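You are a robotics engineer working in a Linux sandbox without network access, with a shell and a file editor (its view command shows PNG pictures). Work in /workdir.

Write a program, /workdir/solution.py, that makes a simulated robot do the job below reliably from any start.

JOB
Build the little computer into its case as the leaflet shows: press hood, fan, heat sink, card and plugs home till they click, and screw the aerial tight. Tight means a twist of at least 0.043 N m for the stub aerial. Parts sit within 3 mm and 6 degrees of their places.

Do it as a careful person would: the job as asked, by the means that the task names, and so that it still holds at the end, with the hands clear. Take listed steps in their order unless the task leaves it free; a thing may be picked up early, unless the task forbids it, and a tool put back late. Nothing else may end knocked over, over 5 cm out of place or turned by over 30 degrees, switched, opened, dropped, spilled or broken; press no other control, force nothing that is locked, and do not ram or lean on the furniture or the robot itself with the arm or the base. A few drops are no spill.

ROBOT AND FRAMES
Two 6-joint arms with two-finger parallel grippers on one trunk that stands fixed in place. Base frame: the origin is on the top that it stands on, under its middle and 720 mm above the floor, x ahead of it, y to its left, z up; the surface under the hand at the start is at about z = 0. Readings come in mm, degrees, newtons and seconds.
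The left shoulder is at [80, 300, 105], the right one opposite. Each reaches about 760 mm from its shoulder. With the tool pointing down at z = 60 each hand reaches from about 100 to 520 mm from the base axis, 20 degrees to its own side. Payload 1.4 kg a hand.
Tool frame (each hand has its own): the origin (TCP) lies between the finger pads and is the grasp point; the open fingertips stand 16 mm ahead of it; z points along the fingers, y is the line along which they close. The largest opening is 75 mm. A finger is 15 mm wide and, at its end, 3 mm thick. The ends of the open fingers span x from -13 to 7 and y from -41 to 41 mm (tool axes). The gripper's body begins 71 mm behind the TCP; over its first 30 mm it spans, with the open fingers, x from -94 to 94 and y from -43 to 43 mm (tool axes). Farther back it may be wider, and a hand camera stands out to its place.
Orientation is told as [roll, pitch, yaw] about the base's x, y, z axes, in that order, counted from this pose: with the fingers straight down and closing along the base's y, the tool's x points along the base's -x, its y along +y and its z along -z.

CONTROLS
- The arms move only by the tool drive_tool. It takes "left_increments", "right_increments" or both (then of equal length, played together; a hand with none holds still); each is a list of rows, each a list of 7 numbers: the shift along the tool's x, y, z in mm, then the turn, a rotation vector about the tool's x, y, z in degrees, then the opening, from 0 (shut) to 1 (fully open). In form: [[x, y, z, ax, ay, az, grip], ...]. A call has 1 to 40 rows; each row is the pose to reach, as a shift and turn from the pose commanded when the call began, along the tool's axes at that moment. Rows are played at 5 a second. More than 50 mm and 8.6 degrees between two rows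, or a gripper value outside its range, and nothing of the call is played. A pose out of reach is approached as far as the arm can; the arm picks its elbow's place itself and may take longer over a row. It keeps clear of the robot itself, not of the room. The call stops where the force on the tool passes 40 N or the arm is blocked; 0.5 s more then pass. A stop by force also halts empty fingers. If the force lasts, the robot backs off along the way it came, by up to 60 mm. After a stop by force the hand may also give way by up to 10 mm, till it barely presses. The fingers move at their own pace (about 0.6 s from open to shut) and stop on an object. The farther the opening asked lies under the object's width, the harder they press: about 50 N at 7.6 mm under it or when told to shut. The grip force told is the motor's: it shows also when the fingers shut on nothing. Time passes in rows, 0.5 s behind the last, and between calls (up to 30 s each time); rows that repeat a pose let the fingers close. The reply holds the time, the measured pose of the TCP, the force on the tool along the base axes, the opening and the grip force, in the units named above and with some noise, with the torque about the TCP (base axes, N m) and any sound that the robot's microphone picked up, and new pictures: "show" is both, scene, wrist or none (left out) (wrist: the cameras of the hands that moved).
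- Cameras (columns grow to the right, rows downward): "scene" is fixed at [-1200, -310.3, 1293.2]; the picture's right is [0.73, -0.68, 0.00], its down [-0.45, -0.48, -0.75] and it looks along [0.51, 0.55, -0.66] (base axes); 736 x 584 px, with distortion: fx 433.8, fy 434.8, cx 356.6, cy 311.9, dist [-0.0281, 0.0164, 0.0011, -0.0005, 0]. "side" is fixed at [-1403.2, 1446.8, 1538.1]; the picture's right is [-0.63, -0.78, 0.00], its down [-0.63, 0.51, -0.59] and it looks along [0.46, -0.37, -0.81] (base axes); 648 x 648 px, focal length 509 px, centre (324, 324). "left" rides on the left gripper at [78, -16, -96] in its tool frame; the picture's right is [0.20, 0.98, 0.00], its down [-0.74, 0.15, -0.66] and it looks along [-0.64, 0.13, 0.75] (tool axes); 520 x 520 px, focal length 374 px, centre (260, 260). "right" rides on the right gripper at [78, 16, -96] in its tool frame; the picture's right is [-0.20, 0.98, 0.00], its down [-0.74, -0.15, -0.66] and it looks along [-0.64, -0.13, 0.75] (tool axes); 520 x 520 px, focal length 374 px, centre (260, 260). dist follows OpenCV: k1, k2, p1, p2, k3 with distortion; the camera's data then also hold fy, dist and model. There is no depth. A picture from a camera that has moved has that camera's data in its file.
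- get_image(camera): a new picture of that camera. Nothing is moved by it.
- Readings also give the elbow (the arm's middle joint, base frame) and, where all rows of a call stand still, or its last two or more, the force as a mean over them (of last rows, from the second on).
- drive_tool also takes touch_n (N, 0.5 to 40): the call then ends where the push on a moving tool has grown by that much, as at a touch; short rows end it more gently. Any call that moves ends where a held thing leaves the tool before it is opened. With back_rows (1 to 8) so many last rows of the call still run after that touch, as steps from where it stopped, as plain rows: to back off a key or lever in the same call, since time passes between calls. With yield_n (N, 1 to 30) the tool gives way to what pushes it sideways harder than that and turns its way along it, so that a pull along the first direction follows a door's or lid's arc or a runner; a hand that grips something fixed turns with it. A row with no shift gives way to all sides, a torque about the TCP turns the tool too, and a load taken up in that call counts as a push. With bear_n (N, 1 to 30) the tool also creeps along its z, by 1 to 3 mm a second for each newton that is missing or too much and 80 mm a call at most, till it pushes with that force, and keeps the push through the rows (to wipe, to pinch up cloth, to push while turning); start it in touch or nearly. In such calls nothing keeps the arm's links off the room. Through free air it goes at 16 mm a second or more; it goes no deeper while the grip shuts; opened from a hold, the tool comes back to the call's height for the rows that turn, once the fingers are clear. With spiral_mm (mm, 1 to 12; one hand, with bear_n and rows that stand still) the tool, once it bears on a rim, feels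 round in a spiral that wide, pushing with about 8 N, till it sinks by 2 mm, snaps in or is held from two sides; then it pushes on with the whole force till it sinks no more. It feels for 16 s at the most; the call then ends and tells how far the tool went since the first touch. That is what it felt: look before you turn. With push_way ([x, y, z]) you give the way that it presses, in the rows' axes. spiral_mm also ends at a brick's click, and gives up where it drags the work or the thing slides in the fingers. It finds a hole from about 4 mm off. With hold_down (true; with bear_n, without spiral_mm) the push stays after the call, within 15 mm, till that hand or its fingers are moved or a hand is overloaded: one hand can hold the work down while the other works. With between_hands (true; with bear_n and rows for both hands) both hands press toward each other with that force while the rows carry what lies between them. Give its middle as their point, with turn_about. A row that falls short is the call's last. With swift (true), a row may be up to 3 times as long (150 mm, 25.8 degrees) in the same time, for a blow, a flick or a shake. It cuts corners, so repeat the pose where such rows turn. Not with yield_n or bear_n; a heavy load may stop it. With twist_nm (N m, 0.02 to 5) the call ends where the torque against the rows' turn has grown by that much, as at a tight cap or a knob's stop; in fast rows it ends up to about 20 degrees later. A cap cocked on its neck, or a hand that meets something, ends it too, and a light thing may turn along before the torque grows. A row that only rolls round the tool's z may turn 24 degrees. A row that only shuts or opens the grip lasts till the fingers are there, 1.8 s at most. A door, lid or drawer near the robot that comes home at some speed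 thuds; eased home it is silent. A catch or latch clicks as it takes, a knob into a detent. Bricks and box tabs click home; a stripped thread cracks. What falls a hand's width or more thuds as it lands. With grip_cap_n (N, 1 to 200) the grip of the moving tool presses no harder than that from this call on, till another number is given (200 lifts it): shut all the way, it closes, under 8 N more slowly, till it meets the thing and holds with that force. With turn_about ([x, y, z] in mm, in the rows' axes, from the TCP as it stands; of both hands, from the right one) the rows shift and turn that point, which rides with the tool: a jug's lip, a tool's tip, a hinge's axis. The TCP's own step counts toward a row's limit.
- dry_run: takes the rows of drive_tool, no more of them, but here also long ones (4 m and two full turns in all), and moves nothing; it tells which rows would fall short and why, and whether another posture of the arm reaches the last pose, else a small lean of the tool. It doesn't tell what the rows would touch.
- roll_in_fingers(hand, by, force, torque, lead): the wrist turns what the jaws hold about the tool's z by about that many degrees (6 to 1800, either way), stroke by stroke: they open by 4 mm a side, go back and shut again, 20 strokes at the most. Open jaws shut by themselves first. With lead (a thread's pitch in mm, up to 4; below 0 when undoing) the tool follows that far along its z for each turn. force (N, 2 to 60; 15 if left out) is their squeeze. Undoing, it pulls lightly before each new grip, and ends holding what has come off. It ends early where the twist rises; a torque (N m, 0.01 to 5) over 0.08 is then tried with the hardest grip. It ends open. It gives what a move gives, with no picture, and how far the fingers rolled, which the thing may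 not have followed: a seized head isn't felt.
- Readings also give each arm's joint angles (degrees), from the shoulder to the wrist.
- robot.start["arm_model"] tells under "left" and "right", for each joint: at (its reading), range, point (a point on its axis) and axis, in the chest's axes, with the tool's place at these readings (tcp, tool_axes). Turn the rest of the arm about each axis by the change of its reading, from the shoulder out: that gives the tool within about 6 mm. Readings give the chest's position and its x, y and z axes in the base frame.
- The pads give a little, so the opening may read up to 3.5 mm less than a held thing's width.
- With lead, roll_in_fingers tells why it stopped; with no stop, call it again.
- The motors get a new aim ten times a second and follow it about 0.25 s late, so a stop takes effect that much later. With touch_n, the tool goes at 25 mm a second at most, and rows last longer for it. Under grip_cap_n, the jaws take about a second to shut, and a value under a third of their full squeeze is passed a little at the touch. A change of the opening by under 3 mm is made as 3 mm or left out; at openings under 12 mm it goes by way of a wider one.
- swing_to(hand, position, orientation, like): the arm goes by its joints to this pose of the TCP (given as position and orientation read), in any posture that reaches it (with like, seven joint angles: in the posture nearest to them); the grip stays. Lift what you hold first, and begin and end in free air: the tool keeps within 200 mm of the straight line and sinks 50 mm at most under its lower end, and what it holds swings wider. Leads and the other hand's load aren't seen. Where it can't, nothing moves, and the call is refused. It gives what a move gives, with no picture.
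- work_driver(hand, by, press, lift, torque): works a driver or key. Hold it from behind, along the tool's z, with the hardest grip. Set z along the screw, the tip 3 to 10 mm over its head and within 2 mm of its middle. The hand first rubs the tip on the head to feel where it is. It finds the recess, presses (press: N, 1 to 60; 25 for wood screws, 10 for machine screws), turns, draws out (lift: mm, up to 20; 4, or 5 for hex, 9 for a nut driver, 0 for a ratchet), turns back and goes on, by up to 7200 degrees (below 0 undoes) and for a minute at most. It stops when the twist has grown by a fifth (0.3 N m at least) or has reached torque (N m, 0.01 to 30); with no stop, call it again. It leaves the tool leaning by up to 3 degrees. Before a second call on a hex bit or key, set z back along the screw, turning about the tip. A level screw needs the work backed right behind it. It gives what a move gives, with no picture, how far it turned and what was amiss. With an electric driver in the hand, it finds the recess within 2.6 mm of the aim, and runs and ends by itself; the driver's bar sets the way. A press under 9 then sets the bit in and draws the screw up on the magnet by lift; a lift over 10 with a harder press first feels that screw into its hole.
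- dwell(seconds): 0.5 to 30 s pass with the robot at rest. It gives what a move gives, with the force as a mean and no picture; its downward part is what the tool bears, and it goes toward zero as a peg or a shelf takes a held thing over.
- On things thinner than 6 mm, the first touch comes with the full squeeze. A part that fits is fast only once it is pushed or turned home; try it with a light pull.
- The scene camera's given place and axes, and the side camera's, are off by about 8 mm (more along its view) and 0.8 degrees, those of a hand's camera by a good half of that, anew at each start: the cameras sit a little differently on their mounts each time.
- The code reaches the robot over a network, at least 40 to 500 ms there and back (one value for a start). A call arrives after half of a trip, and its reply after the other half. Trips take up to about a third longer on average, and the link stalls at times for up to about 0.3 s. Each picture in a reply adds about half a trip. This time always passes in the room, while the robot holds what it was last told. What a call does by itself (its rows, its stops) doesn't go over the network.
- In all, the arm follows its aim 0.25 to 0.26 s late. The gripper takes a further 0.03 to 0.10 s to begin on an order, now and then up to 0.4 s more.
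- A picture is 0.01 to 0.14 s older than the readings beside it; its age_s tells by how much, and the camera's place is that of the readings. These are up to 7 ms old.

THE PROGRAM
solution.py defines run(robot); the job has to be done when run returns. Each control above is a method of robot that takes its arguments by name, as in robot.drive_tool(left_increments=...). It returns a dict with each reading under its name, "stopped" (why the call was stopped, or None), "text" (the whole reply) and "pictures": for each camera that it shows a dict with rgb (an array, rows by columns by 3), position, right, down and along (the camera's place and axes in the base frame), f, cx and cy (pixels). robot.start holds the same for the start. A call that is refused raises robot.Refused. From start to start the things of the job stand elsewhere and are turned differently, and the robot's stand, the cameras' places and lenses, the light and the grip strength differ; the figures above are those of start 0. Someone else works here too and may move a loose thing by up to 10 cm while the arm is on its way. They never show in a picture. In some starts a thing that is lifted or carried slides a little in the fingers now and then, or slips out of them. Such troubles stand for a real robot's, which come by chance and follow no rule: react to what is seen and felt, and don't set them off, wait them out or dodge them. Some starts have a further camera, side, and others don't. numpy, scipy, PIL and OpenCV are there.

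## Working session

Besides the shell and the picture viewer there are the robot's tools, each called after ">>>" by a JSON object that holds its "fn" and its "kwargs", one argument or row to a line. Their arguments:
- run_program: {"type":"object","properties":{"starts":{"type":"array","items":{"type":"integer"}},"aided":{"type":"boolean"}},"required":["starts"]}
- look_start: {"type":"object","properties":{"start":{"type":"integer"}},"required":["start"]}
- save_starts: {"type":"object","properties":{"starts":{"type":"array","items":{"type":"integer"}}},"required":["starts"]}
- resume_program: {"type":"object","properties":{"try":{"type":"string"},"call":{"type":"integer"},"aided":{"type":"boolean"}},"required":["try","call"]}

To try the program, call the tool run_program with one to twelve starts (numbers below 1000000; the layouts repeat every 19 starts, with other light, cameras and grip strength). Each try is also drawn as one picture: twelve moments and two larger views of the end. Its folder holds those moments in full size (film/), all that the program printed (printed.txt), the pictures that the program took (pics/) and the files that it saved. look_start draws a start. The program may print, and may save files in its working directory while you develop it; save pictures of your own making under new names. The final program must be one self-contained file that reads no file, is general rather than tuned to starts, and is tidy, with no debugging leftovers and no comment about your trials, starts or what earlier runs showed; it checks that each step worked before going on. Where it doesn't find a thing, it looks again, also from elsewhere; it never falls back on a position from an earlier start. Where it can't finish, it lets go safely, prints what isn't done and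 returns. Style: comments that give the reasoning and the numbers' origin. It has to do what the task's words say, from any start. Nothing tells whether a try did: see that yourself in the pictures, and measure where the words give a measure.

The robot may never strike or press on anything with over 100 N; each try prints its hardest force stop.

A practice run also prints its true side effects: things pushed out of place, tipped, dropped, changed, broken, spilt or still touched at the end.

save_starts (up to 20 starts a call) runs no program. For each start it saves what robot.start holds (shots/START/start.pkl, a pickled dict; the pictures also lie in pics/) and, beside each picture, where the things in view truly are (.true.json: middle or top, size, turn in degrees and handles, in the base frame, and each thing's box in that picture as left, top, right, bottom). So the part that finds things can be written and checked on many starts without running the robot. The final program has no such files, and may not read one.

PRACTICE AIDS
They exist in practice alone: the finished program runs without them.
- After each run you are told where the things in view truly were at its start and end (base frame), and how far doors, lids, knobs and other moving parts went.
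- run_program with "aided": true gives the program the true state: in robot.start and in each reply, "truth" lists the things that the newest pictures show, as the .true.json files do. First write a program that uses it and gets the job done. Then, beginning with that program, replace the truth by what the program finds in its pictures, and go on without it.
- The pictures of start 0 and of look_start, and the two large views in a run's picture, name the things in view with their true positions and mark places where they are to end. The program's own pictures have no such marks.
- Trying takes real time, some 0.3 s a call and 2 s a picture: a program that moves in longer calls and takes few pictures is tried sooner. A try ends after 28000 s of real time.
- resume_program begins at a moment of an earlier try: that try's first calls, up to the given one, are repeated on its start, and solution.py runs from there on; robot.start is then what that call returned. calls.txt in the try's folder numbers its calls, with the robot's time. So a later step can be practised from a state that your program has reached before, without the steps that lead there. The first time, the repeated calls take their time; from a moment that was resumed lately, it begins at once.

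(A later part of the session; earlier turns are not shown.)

```bash
cd /workdir; sed -n '130,400p' /tmp/lay.txt | cut -c1-90
```

```text
   trackball ball         [245.0, -212.0, 25.0] [40.0, 40.0, 40.0] 8.0 0 [5.0, 45.0] 
   small dish             [245.0, -212.0, 11.0] [66.0, 66.0, 22.0] -94.0 0 [0.0, 22.0] 
   small dish             [232.0, 395.0, 11.0] [66.0, 66.0, 22.0] -90.0 0 [0.0, 22.0] 
   wrist rest             [307.0, 480.0, 12.0] [120.0, 38.0, 24.0] 0.0 0 [0.0, 24.0] 
   plug holder            [348.0, -74.0, 11.0] [110.0, 80.0, 22.0] -109.0 0 [0.0, 22.0] 
   key cap                [347.0, 570.0, 8.0] [26.0, 26.0, 15.0] -90.0 0 [0.0, 15.0] 
   leaflet                [578.0, 38.0, 118.0] [420.0, 235.0, 236.0] -87.0 0 [0.0, 236.0] 
== start 8 ['scene', 'right', 'left', 'side'] [397.8, 294.0, 117.4] [397.9, -294.2, 125.1]
   case base              [187.0, 14.0, 12.0] [150.0, 100.0, 23.0] 170.0 0 [0.0, 23.0] 
   computer board         [244.0, 172.0, 9.0] [88.0, 56.0, 17.0] -34.0 0 [0.0, 17.0] 
   heat sink              [367.0, 91.0, 9.0] [22.0, 22.0, 18.0] 94.0 0 [0.0, 18.0] 
   case hood              [299.0, 313.0, 22.0] [118.0, 59.0, 44.0] 98.0 0 [0.0, 44.0] 
   cooling fan            [109.0, -188.0, 8.0] [34.0, 34.0, 15.0] 17.0 0 [0.0, 15.0] 
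   stub aerial            [243.0, -160.0, 58.0] [12.0, 12.0, 92.0] -62.0 0 [12.0, 104.0] 
   trackball receiver     [207.0, -177.0, 37.0] [18.0, 8.0, 49.0] -62.0 0 [12.0, 61.0] 
   memory stick           [181.0, -127.0, 41.0] [18.0, 8.0, 57.0] -62.0 0 [12.0, 69.0] 
   leaflet                [523.0, 136.0, 118.0] [420.0, 235.0, 236.0] -92.0 0 [0.0, 236.0]
   trackball ball         [178.0, -291.0, 25.0] [40.0, 40.0, 40.0] -11.0 0 [5.0, 45.0] 
   small dish             [178.0, -291.0, 11.0] [66.0, 66.0, 22.0] -113.0 0 [0.0, 22.0] 
   wrist rest             [257.0, 480.0, 12.0] [120.0, 38.0, 24.0] 0.0 0 [0.0, 24.0] 
   small dish             [182.0, 395.0, 11.0] [66.0, 66.0, 22.0] -90.0 0 [0.0, 22.0] 
   plug holder            [212.0, -143.0, 11.0] [110.0, 80.0, 22.0] -62.0 0 [0.0, 22.0] 
   key cap                [297.0, 570.0, 8.0] [26.0, 26.0, 15.0] -90.0 0 [0.0, 15.0] 
   key switch             [237.0, 585.0, 11.0] [14.0, 14.0, 21.0] -90.0 0 [0.0, 21.0] 
== start 9 ['scene', 'right', 'left', 'side'] [398.3, 293.8, 122.3] [397.5, -295.1, 131.5]
   case base              [180.0, 9.0, 12.0] [150.0, 100.0, 23.0] -42.0 0 [0.0, 23.0] 
   computer board         [172.0, 179.0, 9.0] [88.0, 56.0, 17.0] 79.0 0 [0.0, 17.0] 
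   heat sink              [52.0, 65.0, 9.0] [22.0, 22.0, 18.0] 24.0 0 [0.0, 18.0] 
   case hood              [296.0, 217.0, 22.0] [118.0, 59.0, 44.0] -4.0 0 [0.0, 44.0] 
   cooling fan            [20.0, -105.0, 8.0] [34.0, 34.0, 15.0] 93.0 0 [0.0, 15.0] 
   stub aerial            [247.0, -190.0, 58.0] [12.0, 12.0, 92.0] -82.0 0 [12.0, 104.0] 
   trackball receiver     [207.0, -193.0, 37.0] [18.0, 8.0, 49.0] -82.0 0 [12.0, 61.0] 
   memory stick           [199.0, -138.0, 41.0] [18.0, 8.0, 57.0] -82.0 0 [12.0, 69.0] 
   leaflet                [481.0, -100.0, 118.0] [420.0, 235.0, 236.0] -90.0 0 [0.0, 236.0
   wrist rest             [257.0, 430.0, 12.0] [120.0, 38.0, 24.0] 0.0 0 [0.0, 24.0] 
   trackball ball         [194.0, -348.0, 25.0] [40.0, 40.0, 40.0] 26.0 0 [5.0, 45.0] 
   small dish             [194.0, -348.0, 11.0] [66.0, 66.0, 22.0] -76.0 0 [0.0, 22.0] 
   small dish             [182.0, 345.0, 11.0] [66.0, 66.0, 22.0] -90.0 0 [0.0, 22.0] 
   plug holder            [223.0, -163.0, 11.0] [110.0, 80.0, 22.0] -82.0 0 [0.0, 22.0] 
   key cap                [297.0, 520.0, 8.0] [26.0, 26.0, 15.0] -90.0 0 [0.0, 15.0] 
   resin ball             [377.0, 585.0, 33.0] [52.0, 52.0, 52.0] -90.0 0 [7.0, 59.0] 
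== start 10 ['scene', 'right', 'left', 'side'] [398.1, 294.2, 117.5] [397.5, -294.6, 125.1
   case base              [251.0, 11.0, 12.0] [150.0, 100.0, 23.0] 171.0 0 [0.0, 23.0] 
   computer board         [115.0, 165.0, 9.0] [88.0, 56.0, 17.0] -136.0 0 [0.0, 17.0] 
   heat sink              [280.0, 165.0, 9.0] [22.0, 22.0, 18.0] 5.0 0 [0.0, 18.0] 
   servo card             [165.0, -252.0, 13.0] [33.0, 8.0, 25.0] 34.0 0 [0.0, 25.0] 
   case hood              [419.0, 186.0, 22.0] [118.0, 59.0, 44.0] 85.0 0 [0.0, 44.0] 
   cooling fan            [192.0, -137.0, 8.0] [34.0, 34.0, 15.0] 138.0 0 [0.0, 15.0] 
   stub aerial            [321.0, -173.0, 58.0] [12.0, 12.0, 92.0] -85.0 0 [12.0, 104.0] 
   trackball receiver     [281.0, -175.0, 37.0] [18.0, 8.0, 49.0] -85.0 0 [12.0, 61.0] 
   memory stick           [276.0, -119.0, 41.0] [18.0, 8.0, 57.0] -85.0 0 [12.0, 69.0] 
   trackball ball         [283.0, -307.0, 25.0] [40.0, 40.0, 40.0] -19.0 0 [5.0, 45.0] 
   wrist rest             [307.0, 380.0, 12.0] [120.0, 38.0, 24.0] 0.0 0 [0.0, 24.0] 
   small dish             [283.0, -307.0, 11.0] [66.0, 66.0, 22.0] -121.0 0 [0.0, 22.0] 
   small dish             [232.0, 295.0, 11.0] [66.0, 66.0, 22.0] -90.0 0 [0.0, 22.0] 
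   key cap                [347.0, 470.0, 8.0] [26.0, 26.0, 15.0] -90.0 0 [0.0, 15.0] 
   plug holder            [298.0, -145.0, 11.0] [110.0, 80.0, 22.0] -85.0 0 [0.0, 22.0] 
   leaflet                [552.0, -109.0, 118.0] [420.0, 235.0, 236.0] -94.0 0 [0.0, 236.0
== start 11 ['scene', 'right', 'left', 'side'] [397.5, 293.7, 117.4] [397.8, -294.2, 124.8
   case base              [335.0, -60.0, 12.0] [150.0, 100.0, 23.0] -104.0 0 [0.0, 23.0] 
   heat sink              [343.0, -186.0, 9.0] [22.0, 22.0, 18.0] -29.0 0 [0.0, 18.0] 
   servo card             [188.0, 16.0, 13.0] [33.0, 8.0, 25.0] -5.0 0 [0.0, 25.0] 
   case hood              [433.0, 284.0, 22.0] [118.0, 59.0, 44.0] 34.0 0 [0.0, 44.0] 
   stub aerial            [187.0, -178.0, 58.0] [12.0, 12.0, 92.0] -111.0 0 [12.0, 104.0] 
   trackball receiver     [151.0, -161.0, 37.0] [18.0, 8.0, 49.0] -111.0 0 [12.0, 61.0] 
   memory stick           [171.0, -109.0, 41.0] [18.0, 8.0, 57.0] -111.0 0 [12.0, 69.0] 
   trackball ball         [384.0, -302.0, 25.0] [40.0, 40.0, 40.0] 27.0 0 [5.0, 45.0] 
   small dish             [384.0, -302.0, 11.0] [66.0, 66.0, 22.0] -75.0 0 [0.0, 22.0] 
   wrist rest             [307.0, 380.0, 12.0] [120.0, 38.0, 24.0] 0.0 0 [0.0, 24.0] 
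   small dish             [232.0, 295.0, 11.0] [66.0, 66.0, 22.0] -90.0 0 [0.0, 22.0] 
   key cap                [347.0, 470.0, 8.0] [26.0, 26.0, 15.0] -90.0 0 [0.0, 15.0] 
   resin ball             [427.0, 535.0, 33.0] [52.0, 52.0, 52.0] -90.0 0 [7.0, 59.0] 
   ball rest              [427.0, 535.0, 6.0] [48.0, 48.0, 12.0] -90.0 0 [0.0, 12.0] 
   key cap                [347.0, 535.0, 8.0] [26.0, 26.0, 15.0] -90.0 0 [0.0, 15.0] 
   switch board           [222.0, 495.0, 7.0] [112.0, 34.0, 15.0] -90.0 0 [0.0, 15.0] 
== start 12 ['scene', 'right', 'left', 'side'] [397.2, 294.6, 117.3] [398.0, -294.6, 125.2
   case base              [183.0, 33.0, 12.0] [150.0, 100.0, 23.0] 178.0 0 [0.0, 23.0] 
   computer board         [34.0, 153.0, 9.0] [88.0, 56.0, 17.0] 120.0 0 [0.0, 17.0] 
   heat sink              [334.0, 50.0, 9.0] [22.0, 22.0, 18.0] -85.0 0 [0.0, 18.0] 
   servo card             [149.0, -291.0, 13.0] [33.0, 8.0, 25.0] 51.0 0 [0.0, 25.0] 
   case hood              [326.0, 154.0, 22.0] [118.0, 59.0, 44.0] -93.0 0 [0.0, 44.0] 
   cooling fan            [128.0, -94.0, 8.0] [34.0, 34.0, 15.0] 126.0 0 [0.0, 15.0] 
   stub aerial            [291.0, -216.0, 58.0] [12.0, 12.0, 92.0] -95.0 0 [12.0, 104.0] 
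   trackball receiver     [251.0, -210.0, 37.0] [18.0, 8.0, 49.0] -95.0 0 [12.0, 61.0] 
   memory stick           [256.0, -155.0, 41.0] [18.0, 8.0, 57.0] -95.0 0 [12.0, 69.0] 
   plug holder            [273.0, -184.0, 11.0] [110.0, 80.0, 22.0] -95.0 0 [0.0, 22.0] 
   trackball ball         [219.0, -317.0, 25.0] [40.0, 40.0, 40.0] -13.0 0 [5.0, 45.0] 
   small dish             [219.0, -317.0, 11.0] [66.0, 66.0, 22.0] -115.0 0 [0.0, 22.0] 
   wrist rest             [257.0, 430.0, 12.0] [120.0, 38.0, 24.0] 0.0 0 [0.0, 24.0] 
   leaflet                [512.0, -95.0, 118.0] [420.0, 235.0, 236.0] -86.0 0 [0.0, 236.0]
   small dish             [182.0, 345.0, 11.0] [66.0, 66.0, 22.0] -90.0 0 [0.0, 22.0] 
   key cap                [297.0, 520.0, 8.0] [26.0, 26.0, 15.0] -90.0 0 [0.0, 15.0] 
== start 13 ['scene', 'right', 'left', 'side'] [398.1, 294.0, 136.7] [398.0, -293.9, 125.0
   case base              [260.0, 138.0, 12.0] [150.0, 100.0, 23.0] -93.0 0 [0.0, 23.0] 
   computer board         [104.0, 124.0, 9.0] [88.0, 56.0, 17.0] 127.0 0 [0.0, 17.0] 
   heat sink              [89.0, -3.0, 9.0] [22.0, 22.0, 18.0] -131.0 0 [0.0, 18.0] 
   servo card             [146.0, 258.0, 13.0] [33.0, 8.0, 25.0] -12.0 0 [0.0, 25.0] 
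   case hood              [408.0, 375.0, 22.0] [118.0, 59.0, 44.0] 112.0 0 [0.0, 44.0] 
   cooling fan            [294.0, -1.0, 8.0] [34.0, 34.0, 15.0] -7.0 0 [0.0, 15.0] 
   stub aerial            [235.0, -94.0, 58.0] [12.0, 12.0, 92.0] -88.0 0 [12.0, 104.0] 
   trackball receiver     [195.0, -94.0, 37.0] [18.0, 8.0, 49.0] -88.0 0 [12.0, 61.0] 
   memory stick           [193.0, -38.0, 41.0] [18.0, 8.0, 57.0] -88.0 0 [12.0, 69.0] 
   trackball ball         [317.0, -227.0, 25.0] [40.0, 40.0, 40.0] 45.0 0 [5.0, 45.0] 
   small dish             [317.0, -227.0, 11.0] [66.0, 66.0, 22.0] -57.0 0 [0.0, 22.0] 
   leaflet                [473.0, 64.0, 118.0] [420.0, 235.0, 236.0] -89.0 0 [0.0, 236.0] 
   small dish             [182.0, 445.0, 11.0] [66.0, 66.0, 22.0] -90.0 0 [0.0, 22.0] 
   wrist rest             [257.0, 530.0, 12.0] [120.0, 38.0, 24.0] 0.0 0 [0.0, 24.0] 
   plug holder            [214.0, -65.0, 11.0] [110.0, 80.0, 22.0] -88.0 0 [0.0, 22.0] 
   key cap                [297.0, 620.0, 8.0] [26.0, 26.0, 15.0] -90.0 0 [0.0, 15.0] 
== start 14 ['scene', 'right', 'left', 'side'] [397.9, 293.6, 117.2] [398.2, -294.8, 125.2
   case base              [268.0, 28.0, 12.0] [150.0, 100.0, 23.0] 98.0 0 [0.0, 23.0] 
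   computer board         [126.0, 24.0, 9.0] [88.0, 56.0, 17.0] 46.0 0 [0.0, 17.0] 
   servo card             [175.0, -88.0, 13.0] [33.0, 8.0, 25.0] 143.0 0 [0.0, 25.0] 
   case hood              [433.0, 323.0, 22.0] [118.0, 59.0, 44.0] 70.0 0 [0.0, 44.0] 
   stub aerial            [237.0, -215.0, 58.0] [12.0, 12.0, 92.0] -100.0 0 [12.0, 104.0] 
   trackball receiver     [198.0, -206.0, 37.0] [18.0, 8.0, 49.0] -100.0 0 [12.0, 61.0] 
   memory stick           [207.0, -151.0, 41.0] [18.0, 8.0, 57.0] -100.0 0 [12.0, 69.0] 
   trackball ball         [265.0, -320.0, 25.0] [40.0, 40.0, 40.0] 50.0 0 [5.0, 45.0] 
   small dish             [265.0, -320.0, 11.0] [66.0, 66.0, 22.0] -52.0 0 [0.0, 22.0] 
   wrist rest             [257.0, 430.0, 12.0] [120.0, 38.0, 24.0] 0.0 0 [0.0, 24.0] 
   plug holder            [222.0, -182.0, 11.0] [110.0, 80.0, 22.0] -100.0 0 [0.0, 22.0] 
   small dish             [182.0, 345.0, 11.0] [66.0, 66.0, 22.0] -90.0 0 [0.0, 22.0] 
   key cap                [297.0, 520.0, 8.0] [26.0, 26.0, 15.0] -90.0 0 [0.0, 15.0] 
   leaflet                [466.0, 17.0, 118.0] [420.0, 235.0, 236.0] -89.0 0 [0.0, 236.0] 
   resin ball             [377.0, 585.0, 33.0] [52.0, 52.0, 52.0] -90.0 0 [7.0, 59.0] 
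   key switch             [237.0, 535.0, 11.0] [14.0, 14.0, 21.0] -90.0 0 [0.0, 21.0] 
== start 15 ['scene', 'right', 'left', 'side'] [397.1, 294.0, 117.4] [158.7, -538.0, 125.0
   case base              [338.0, -267.0, 12.0] [150.0, 100.0, 23.0] -100.0 0 [0.0, 23.0] 
   computer board         [94.0, -101.0, 9.0] [88.0, 56.0, 17.0] -136.0 0 [0.0, 17.0] 
   heat sink              [345.0, -384.0, 9.0] [22.0, 22.0, 18.0] 60.0 0 [0.0, 18.0] 
   servo card             [341.0, -448.0, 13.0] [33.0, 8.0, 25.0] 144.0 0 [0.0, 25.0] 
   case hood              [349.0, -32.0, 22.0] [118.0, 59.0, 44.0] -69.0 0 [0.0, 44.0] 
   cooling fan            [210.0, -206.0, 8.0] [34.0, 34.0, 15.0] -173.0 0 [0.0, 15.0] 
   stub aerial            [279.0, -473.0, 58.0] [12.0, 12.0, 92.0] -91.0 0 [12.0, 104.0] 
   trackball receiver     [239.0, -470.0, 37.0] [18.0, 8.0, 49.0] -91.0 0 [12.0, 61.0] 
   memory stick           [241.0, -414.0, 41.0] [18.0, 8.0, 57.0] -91.0 0 [12.0, 69.0] 
   resin ball             [427.0, 335.0, 33.0] [52.0, 52.0, 52.0] -90.0 0 [7.0, 59.0] 
   trackball ball         [149.0, -539.0, 25.0] [40.0, 40.0, 40.0] 2.0 0 [5.0, 45.0] 
   small dish             [149.0, -539.0, 11.0] [66.0, 66.0, 22.0] -100.0 0 [0.0, 22.0] 
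   ball rest              [427.0, 335.0, 6.0] [48.0, 48.0, 12.0] -90.0 0 [0.0, 12.0] 
   key cap                [347.0, 270.0, 8.0] [26.0, 26.0, 15.0] -90.0 0 [0.0, 15.0] 
   key cap                [347.0, 335.0, 8.0] [26.0, 26.0, 15.0] -90.0 0 [0.0, 15.0] 
   wrist rest             [307.0, 180.0, 12.0] [120.0, 38.0, 24.0] 0.0 0 [0.0, 24.0] 
== start 16 ['scene', 'right', 'left', 'side'] [397.8, 293.2, 117.2] [397.4, -294.3, 125.2
   case base              [309.0, 2.0, 12.0] [150.0, 100.0, 23.0] -72.0 0 [0.0, 23.0] 
   computer board         [190.0, 149.0, 9.0] [88.0, 56.0, 17.0] 154.0 0 [0.0, 17.0] 
   heat sink              [429.0, 179.0, 9.0] [22.0, 22.0, 18.0] -139.0 0 [0.0, 18.0] 
   servo card             [304.0, -116.0, 13.0] [33.0, 8.0, 25.0] 37.0 0 [0.0, 25.0] 
   case hood              [396.0, 311.0, 22.0] [118.0, 59.0, 44.0] -173.0 0 [0.0, 44.0] 
   cooling fan            [388.0, -255.0, 8.0] [34.0, 34.0, 15.0] 163.0 0 [0.0, 15.0] 
   stub aerial            [267.0, -200.0, 58.0] [12.0, 12.0, 92.0] -90.0 0 [12.0, 104.0] 
   trackball receiver     [227.0, -197.0, 37.0] [18.0, 8.0, 49.0] -90.0 0 [12.0, 61.0] 
   memory stick           [227.0, -141.0, 41.0] [18.0, 8.0, 57.0] -90.0 0 [12.0, 69.0] 
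   wrist rest             [307.0, 430.0, 12.0] [120.0, 38.0, 24.0] 0.0 0 [0.0, 24.0] 
   small dish             [232.0, 345.0, 11.0] [66.0, 66.0, 22.0] -90.0 0 [0.0, 22.0] 
   plug holder            [247.0, -170.0, 11.0] [110.0, 80.0, 22.0] -90.0 0 [0.0, 22.0] 
   trackball ball         [177.0, -280.0, 25.0] [40.0, 40.0, 40.0] 9.0 0 [5.0, 45.0] 
   small dish             [177.0, -280.0, 11.0] [66.0, 66.0, 22.0] -93.0 0 [0.0, 22.0] 
   key cap                [347.0, 520.0, 8.0] [26.0, 26.0, 15.0] -90.0 0 [0.0, 15.0] 
   leaflet                [575.0, -88.0, 118.0] [420.0, 235.0, 236.0] -86.0 0 [0.0, 236.0]
== start 17 ['scene', 'right', 'left', 'side'] [397.0, 294.2, 116.8] [398.2, -294.1, 124.5
   case base              [319.0, 64.0, 12.0] [150.0, 100.0, 23.0] -94.0 0 [0.0, 23.0] 
   computer board         [303.0, 258.0, 9.0] [88.0, 56.0, 17.0] -99.0 0 [0.0, 17.0] 
   heat sink              [375.0, 227.0, 9.0] [22.0, 22.0, 18.0] -37.0 0 [0.0, 18.0] 
   servo card             [162.0, 171.0, 13.0] [33.0, 8.0, 25.0] -101.0 0 [0.0, 25.0] 
   case hood              [460.0, 301.0, 22.0] [118.0, 59.0, 44.0] -168.0 0 [0.0, 44.0] 
   cooling fan            [217.0, 49.0, 8.0] [34.0, 34.0, 15.0] -46.0 0 [0.0, 15.0] 
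   stub aerial            [277.0, -163.0, 58.0] [12.0, 12.0, 92.0] -76.0 0 [12.0, 104.0] 
   trackball receiver     [238.0, -171.0, 37.0] [18.0, 8.0, 49.0] -76.0 0 [12.0, 61.0] 
   memory stick           [224.0, -116.0, 41.0] [18.0, 8.0, 57.0] -76.0 0 [12.0, 69.0] 
   trackball ball         [208.0, -263.0, 25.0] [40.0, 40.0, 40.0] 3.0 0 [5.0, 45.0] 
   small dish             [232.0, 395.0, 11.0] [66.0, 66.0, 22.0] -90.0 0 [0.0, 22.0] 
   small dish             [208.0, -263.0, 11.0] [66.0, 66.0, 22.0] -99.0 0 [0.0, 22.0] 
   wrist rest             [307.0, 480.0, 12.0] [120.0, 38.0, 24.0] 0.0 0 [0.0, 24.0] 
   plug holder            [251.0, -139.0, 11.0] [110.0, 80.0, 22.0] -76.0 0 [0.0, 22.0] 
   leaflet                [559.0, -42.0, 118.0] [420.0, 235.0, 236.0] -79.0 0 [0.0, 236.0]
   key cap                [347.0, 570.0, 8.0] [26.0, 26.0, 15.0] -90.0 0 [0.0, 15.0] 
== start 18 ['scene', 'right', 'left', 'side'] [397.9, 293.4, 108.3] [398.6, -294.2, 124.8
   case base              [258.0, -10.0, 12.0] [150.0, 100.0, 23.0] -174.0 0 [0.0, 23.0] 
   computer board         [101.0, 115.0, 9.0] [88.0, 56.0, 17.0] 54.0 0 [0.0, 17.0] 
   heat sink              [137.0, -121.0, 9.0] [22.0, 22.0, 18.0] -17.0 0 [0.0, 18.0] 
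   servo card             [271.0, -294.0, 13.0] [33.0, 8.0, 25.0] -169.0 0 [0.0, 25.0] 
   case hood              [335.0, 210.0, 22.0] [118.0, 59.0, 44.0] -40.0 0 [0.0, 44.0] 
   cooling fan            [210.0, -189.0, 8.0] [34.0, 34.0, 15.0] 139.0 0 [0.0, 15.0] 
   stub aerial            [335.0, -192.0, 58.0] [12.0, 12.0, 92.0] -83.0 0 [12.0, 104.0] 
   trackball receiver     [295.0, -195.0, 37.0] [18.0, 8.0, 49.0] -83.0 0 [12.0, 61.0] 
   memory stick           [288.0, -139.0, 41.0] [18.0, 8.0, 57.0] -83.0 0 [12.0, 69.0] 
   wrist rest             [257.0, 330.0, 12.0] [120.0, 38.0, 24.0] 0.0 0 [0.0, 24.0] 
   key cap                [297.0, 420.0, 8.0] [26.0, 26.0, 15.0] -90.0 0 [0.0, 15.0] 
   plug holder            [311.0, -164.0, 11.0] [110.0, 80.0, 22.0] -83.0 0 [0.0, 22.0] 
   leaflet                [534.0, -153.0, 118.0] [420.0, 235.0, 236.0] -97.0 0 [0.0, 236.0
   resin ball             [377.0, 485.0, 33.0] [52.0, 52.0, 52.0] -90.0 0 [7.0, 59.0] 
   ball rest              [377.0, 485.0, 6.0] [48.0, 48.0, 12.0] -90.0 0 [0.0, 12.0] 
   trackball ball         [217.0, -385.0, 25.0] [40.0, 40.0, 40.0] 31.0 0 [5.0, 45.0] 
== start 19 ['scene', 'right', 'left', 'side'] [397.9, 294.5, 106.8] [398.4, -294.6, 124.5
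   case base              [347.0, 18.0, 12.0] [150.0, 100.0, 23.0] -91.0 0 [0.0, 23.0] 
   computer board         [77.0, 140.0, 9.0] [88.0, 56.0, 17.0] 129.0 0 [0.0, 17.0] 
   heat sink              [415.0, 247.0, 9.0] [22.0, 22.0, 18.0] -121.0 0 [0.0, 18.0] 
   servo card             [214.0, 29.0, 13.0] [33.0, 8.0, 25.0] 20.0 0 [0.0, 25.0] 
   case hood              [297.0, 203.0, 22.0] [118.0, 59.0, 44.0] 93.0 0 [0.0, 44.0] 
   cooling fan            [159.0, -54.0, 8.0] [34.0, 34.0, 15.0] -70.0 0 [0.0, 15.0] 
   stub aerial            [311.0, -218.0, 58.0] [12.0, 12.0, 92.0] -99.0 0 [12.0, 104.0] 
   trackball receiver     [272.0, -209.0, 37.0] [18.0, 8.0, 49.0] -99.0 0 [12.0, 61.0] 
   memory stick           [281.0, -154.0, 41.0] [18.0, 8.0, 57.0] -99.0 0 [12.0, 69.0] 
   wrist rest             [307.0, 430.0, 12.0] [120.0, 38.0, 24.0] 0.0 0 [0.0, 24.0] 
   plug holder            [296.0, -185.0, 11.0] [110.0, 80.0, 22.0] -99.0 0 [0.0, 22.0] 
   small dish             [232.0, 345.0, 11.0] [66.0, 66.0, 22.0] -90.0 0 [0.0, 22.0] 
   trackball ball         [221.0, -330.0, 25.0] [40.0, 40.0, 40.0] 10.0 0 [5.0, 45.0] 
   small dish             [221.0, -330.0, 11.0] [66.0, 66.0, 22.0] -92.0 0 [0.0, 22.0] 
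   leaflet                [533.0, -109.0, 118.0] [420.0, 235.0, 236.0] -90.0 0 [0.0, 236.0
   key cap                [347.0, 520.0, 8.0] [26.0, 26.0, 15.0] -90.0 0 [0.0, 15.0] 
```

```bash
cd /workdir; python3 -c "
from PIL import Image
import os
for c in ['scene','side']:
  W=Image.new('RGB',(5*400,4*330))
  for s in range(20):
    f=f'shots/{s}/pics/000_{c}.png'
    if os.path.exists(f): W.paste(Image.open(f).convert('RGB').resize((400,330)),((s%5)*400,(s//5)*330))
  W.save(f'/tmp/all_{c}.png')
for c in ['left','right']:
  W=Image.new('RGB',(5*360,4*360))
  for s in range(20):
    f=f'shots/{s}/pics/000_{c}.png'
    if os.path.exists(f): W.paste(Image.open(f).convert('RGB').resize((360,360)),((s%5)*360,(s//5)*360))
  W.save(f'/tmp/all_{c}.png')
"
```

```text
(no output)
```

View /tmp/all_scene.png

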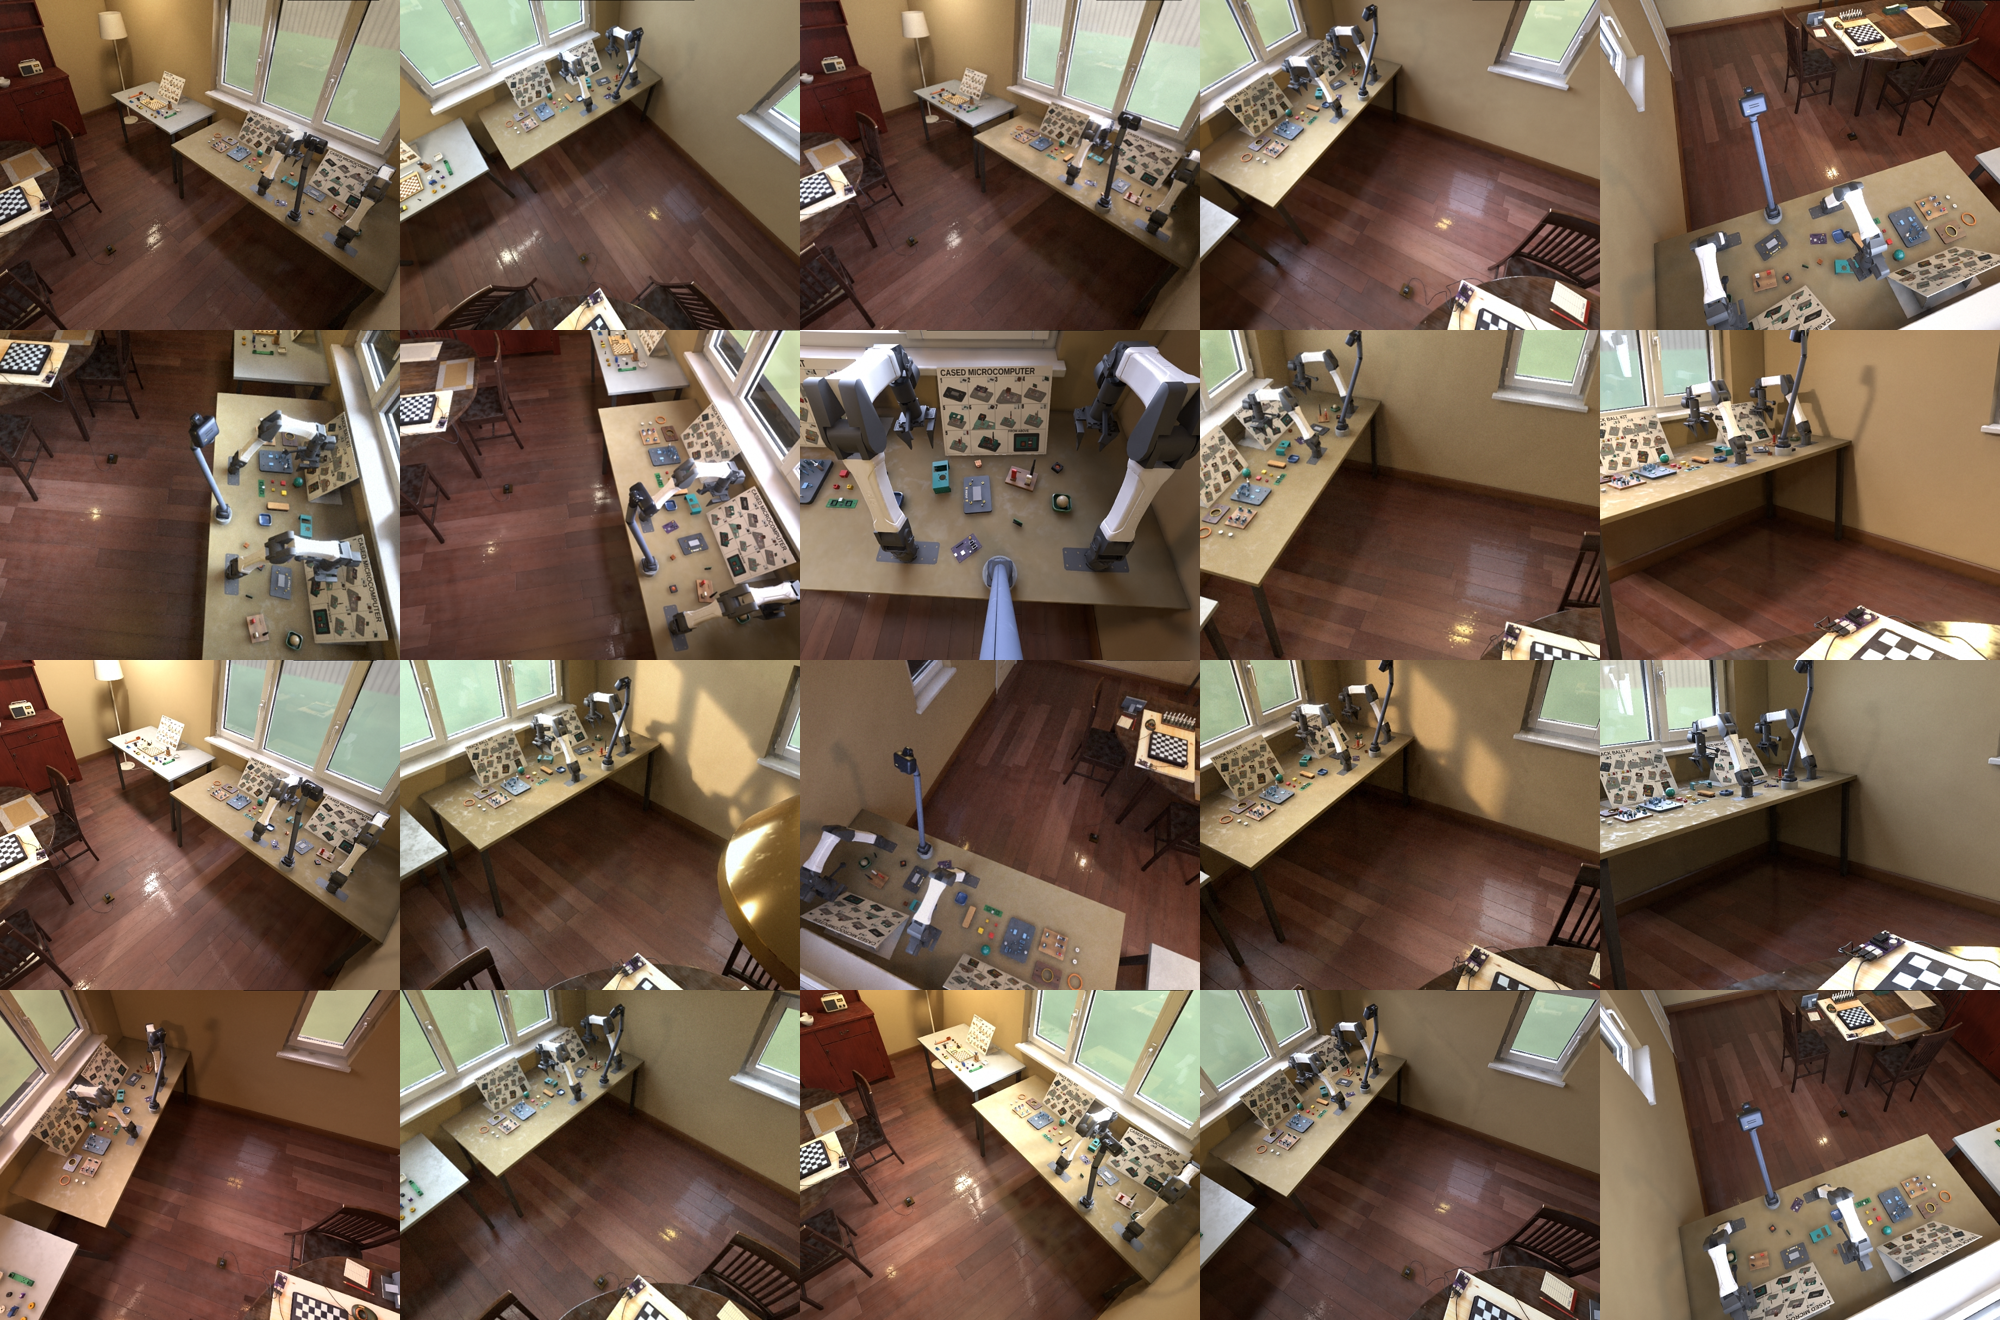

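View /tmp/all_right.png

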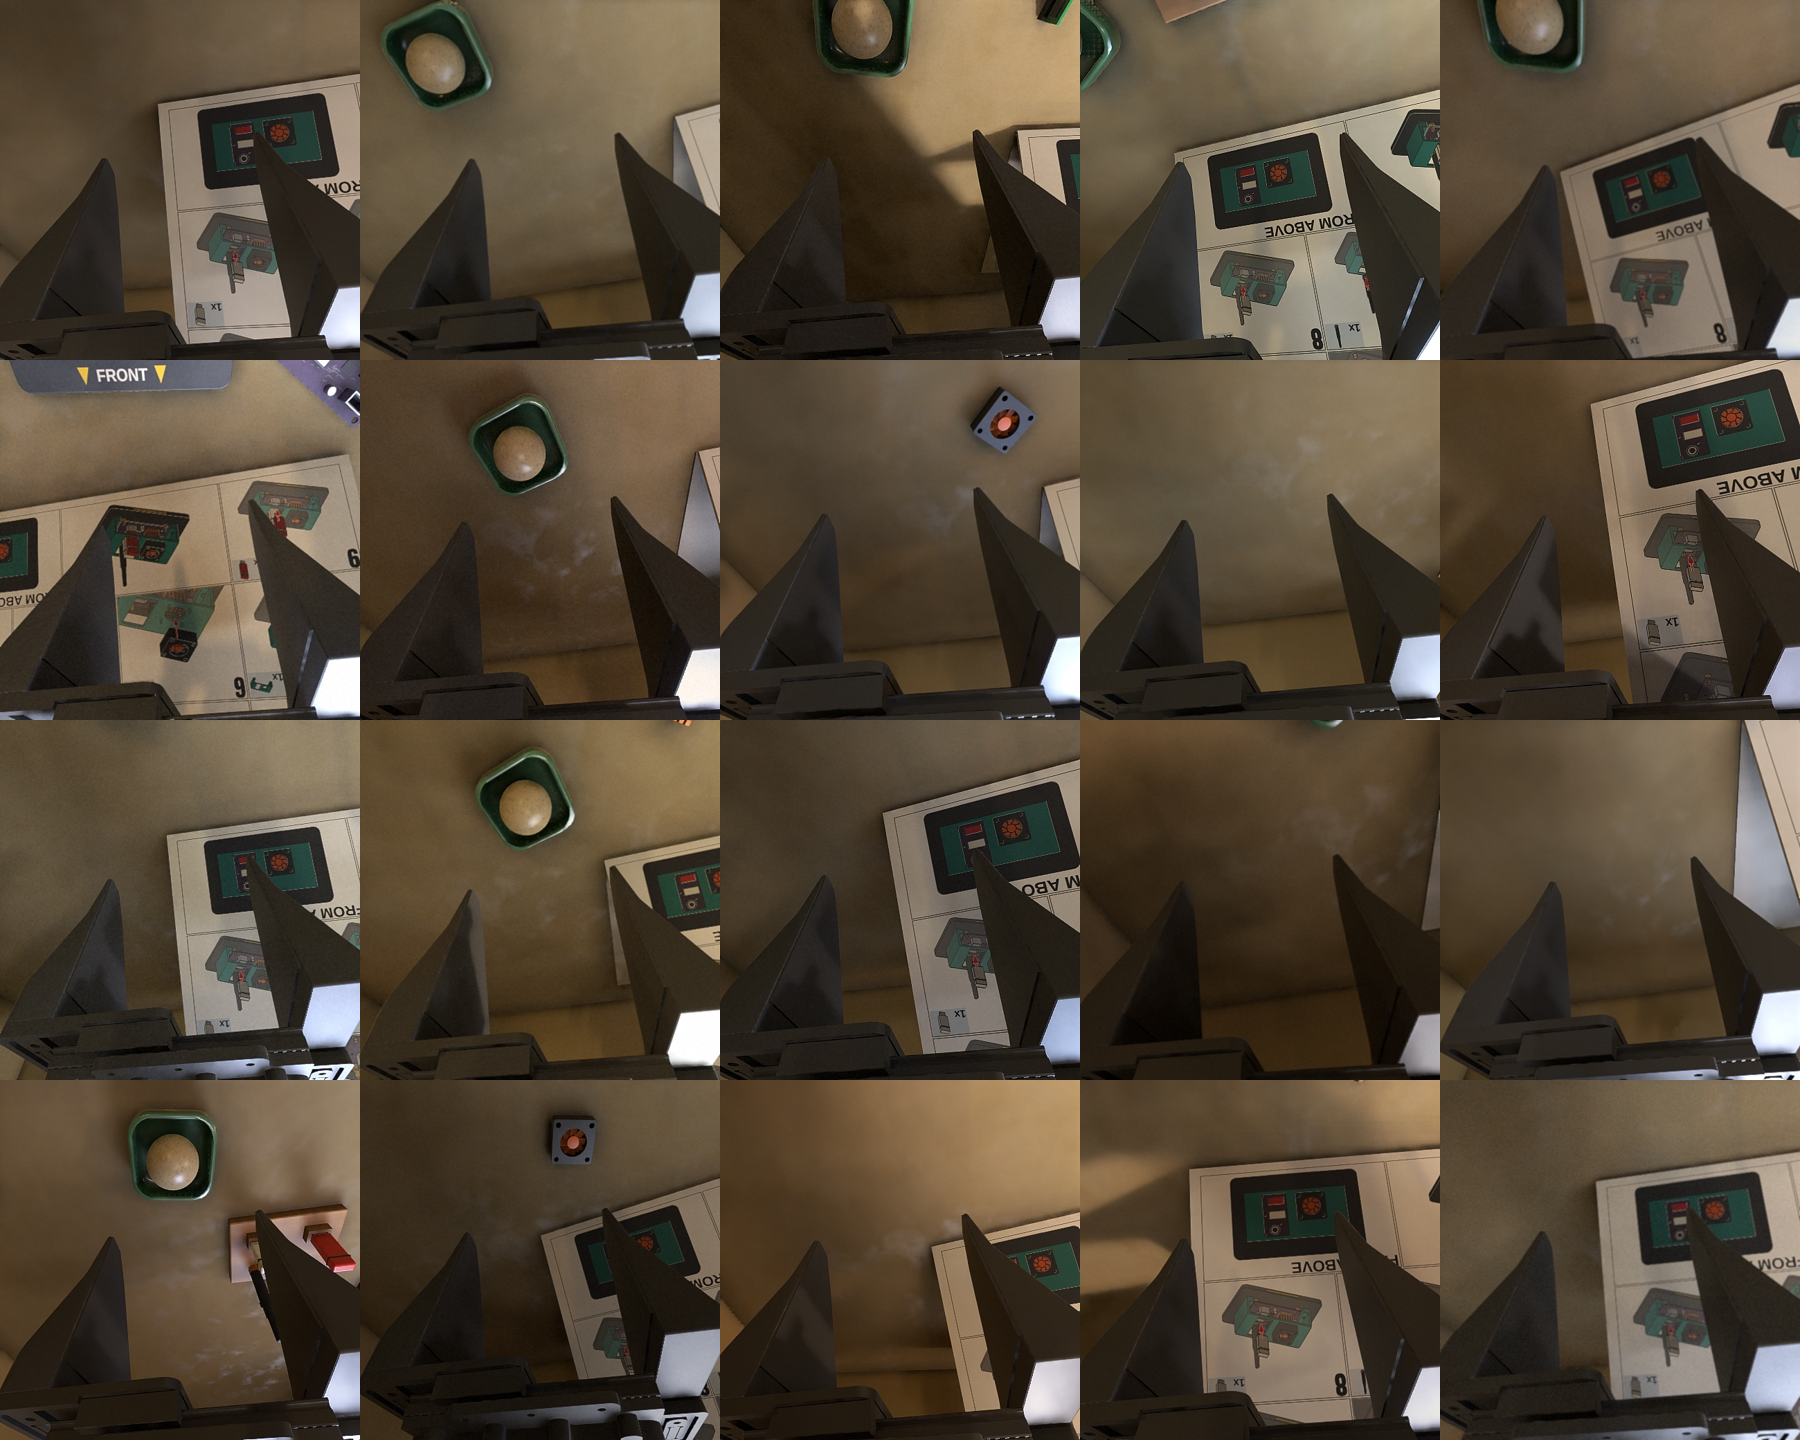

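View /tmp/all_left.png

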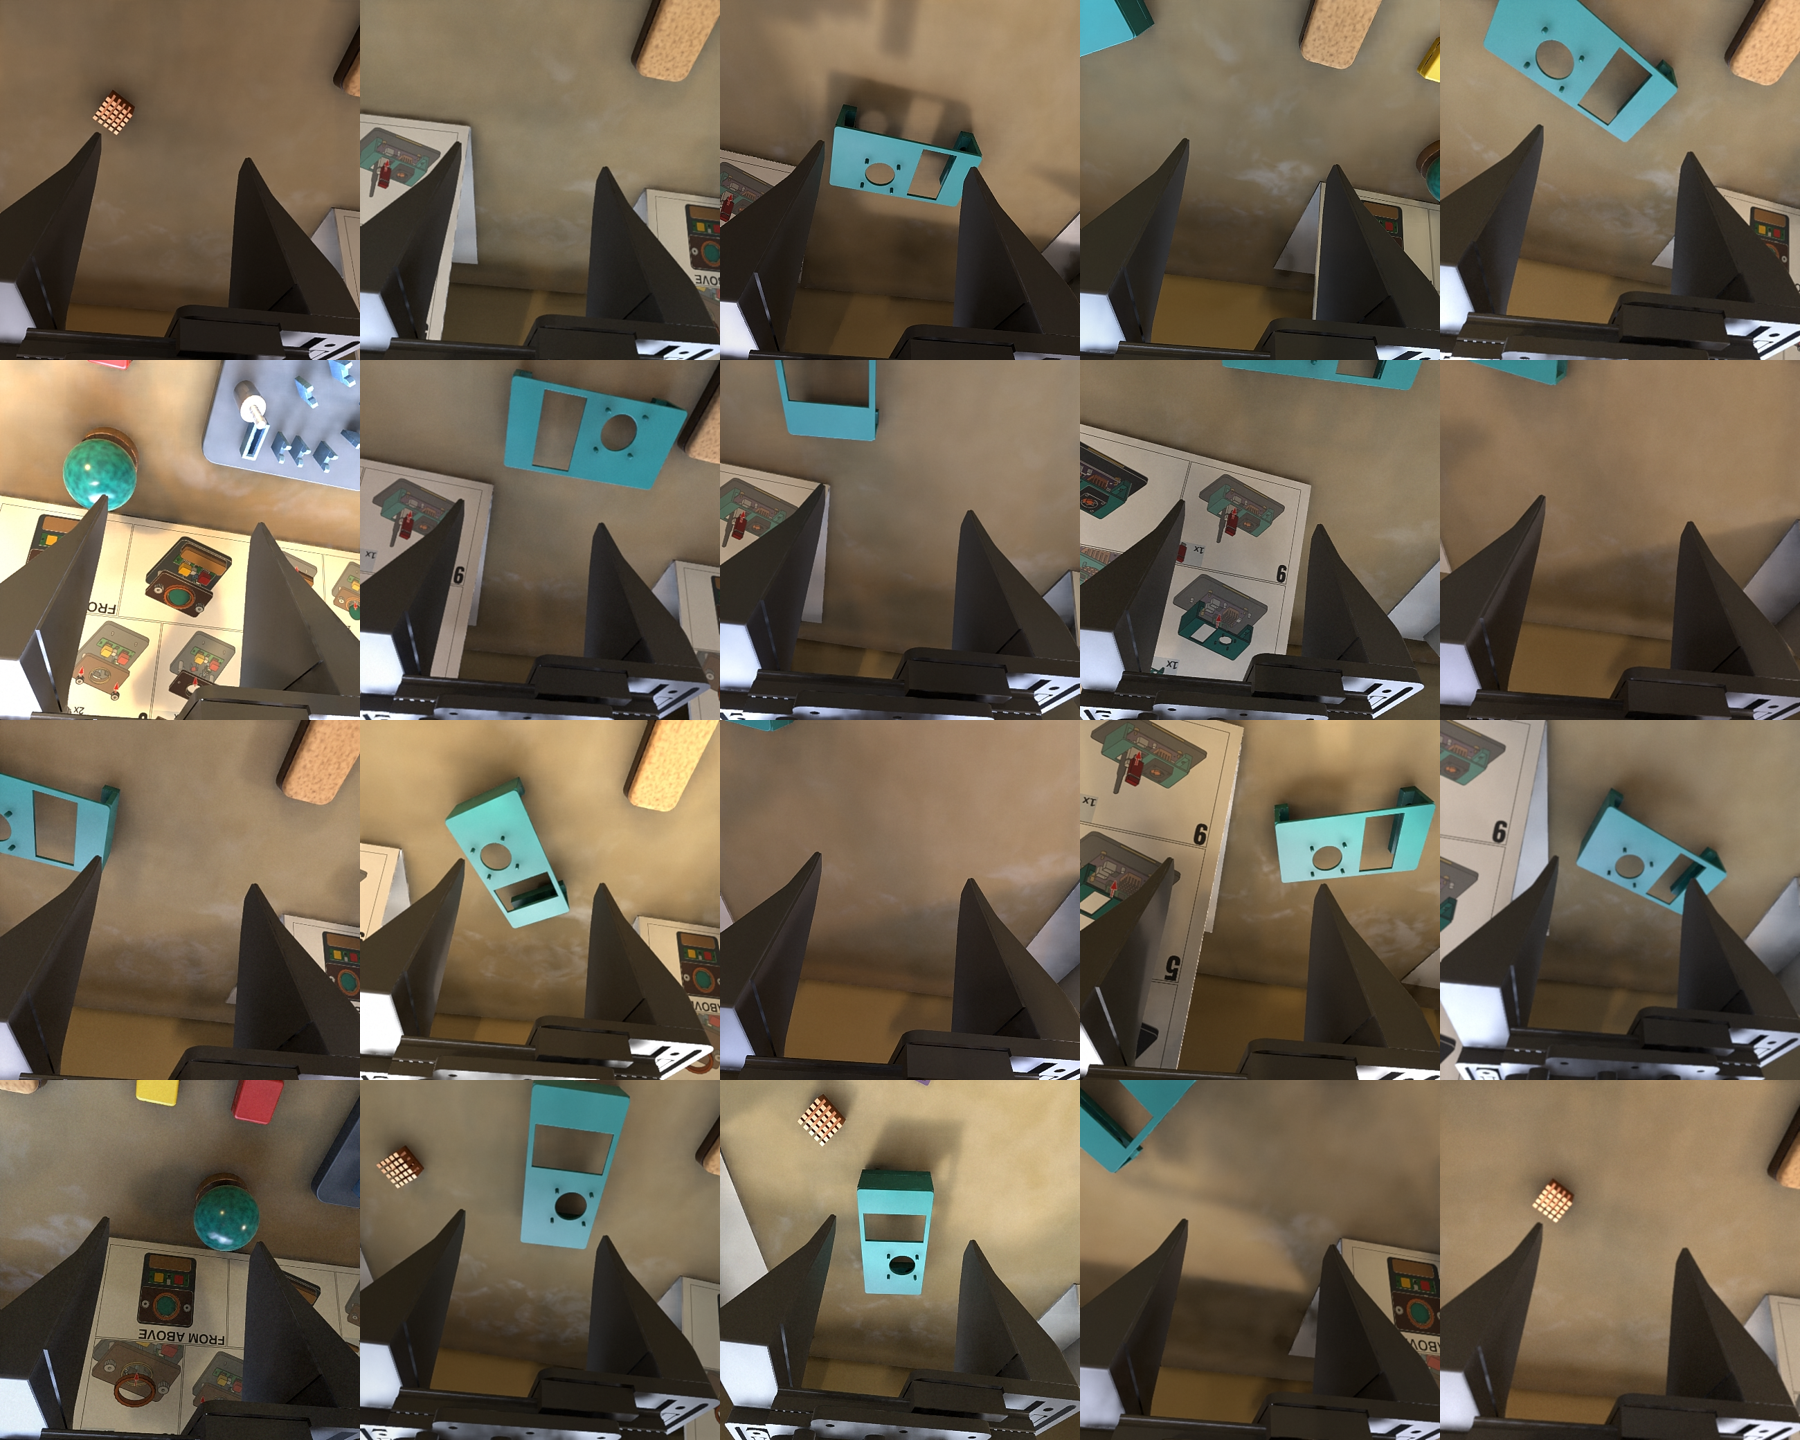

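>>> {"fn": "look_start", "kwargs": {
  "start": 7
}}

```text
time_s: 0.0
left_position: [397.2, 294.0, 117.2]
left_orientation: [-0.7, 0.3, 0.3]
left_ft_force: [0.3, -0.5, -0.4]
left_wrist_torque: [0.02, -0.03, 0.03]
left_opening: 74.9
left_finger_force: 0.0
left_joint angles: [0.6, 24.8, 0.0, 76.1, 79.4, 89.3, 0.8]
left_elbow: [190.9, 299.0, 344.9]
right_position: [398.5, -295.2, 125.3]
right_orientation: [0.5, 0.5, -0.4]
right_ft_force: [0.1, -0.1, -0.3]
right_wrist_torque: [0.03, 0.0, 0.0]
right_opening: 74.9
right_finger_force: 0.0
right_joint angles: [0.4, 25.3, 0.0, 73.5, 81.6, 89.5, 0.8]
right_elbow: [193.1, -299.0, 344.0]
chest position: [-0.0, -0.0, 105.0]
chest axes: [[1.0, 0.0, 0.0], [0.0, 1.0, 0.0], [0.0, 0.0, 1.0]]
head pan, tilt: [2.4, 63.0]
pictures: runs/002_start7/pics/000_scene.png, runs/002_start7/pics/000_right.png, runs/002_start7/pics/000_left.png, runs/002_start7/pics/000_side.png
```

```bash
cd /workdir; python3 -c "
from PIL import Image
im=Image.open('shots/7/pics/000_scene.png'); print(im.size)
w,h=im.size
im.crop((int(w*.25),0,int(w*.75),int(h*.8))).resize((int(w*.5*3.5),int(h*.8*3.5)),Image.LANCZOS).save('/tmp/a.png')
"; cat shots/7/pics/000_scene.json
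```

```text
(736, 584)
{"position": [-92.2, 2.9, 615.8], "right": [0.0424, -0.9991, 0.0], "down": [-0.8903, -0.0378, -0.4538], "along": [0.4534, 0.0192, -0.8911], "f": 353.5, "cx": 356.6, "cy": 311.9, "fy": 354.3, "dist": [-0.0281, 0.0164, 0.0011, -0.0005, 0], "model": "radial", "age_s": 0.125}
```

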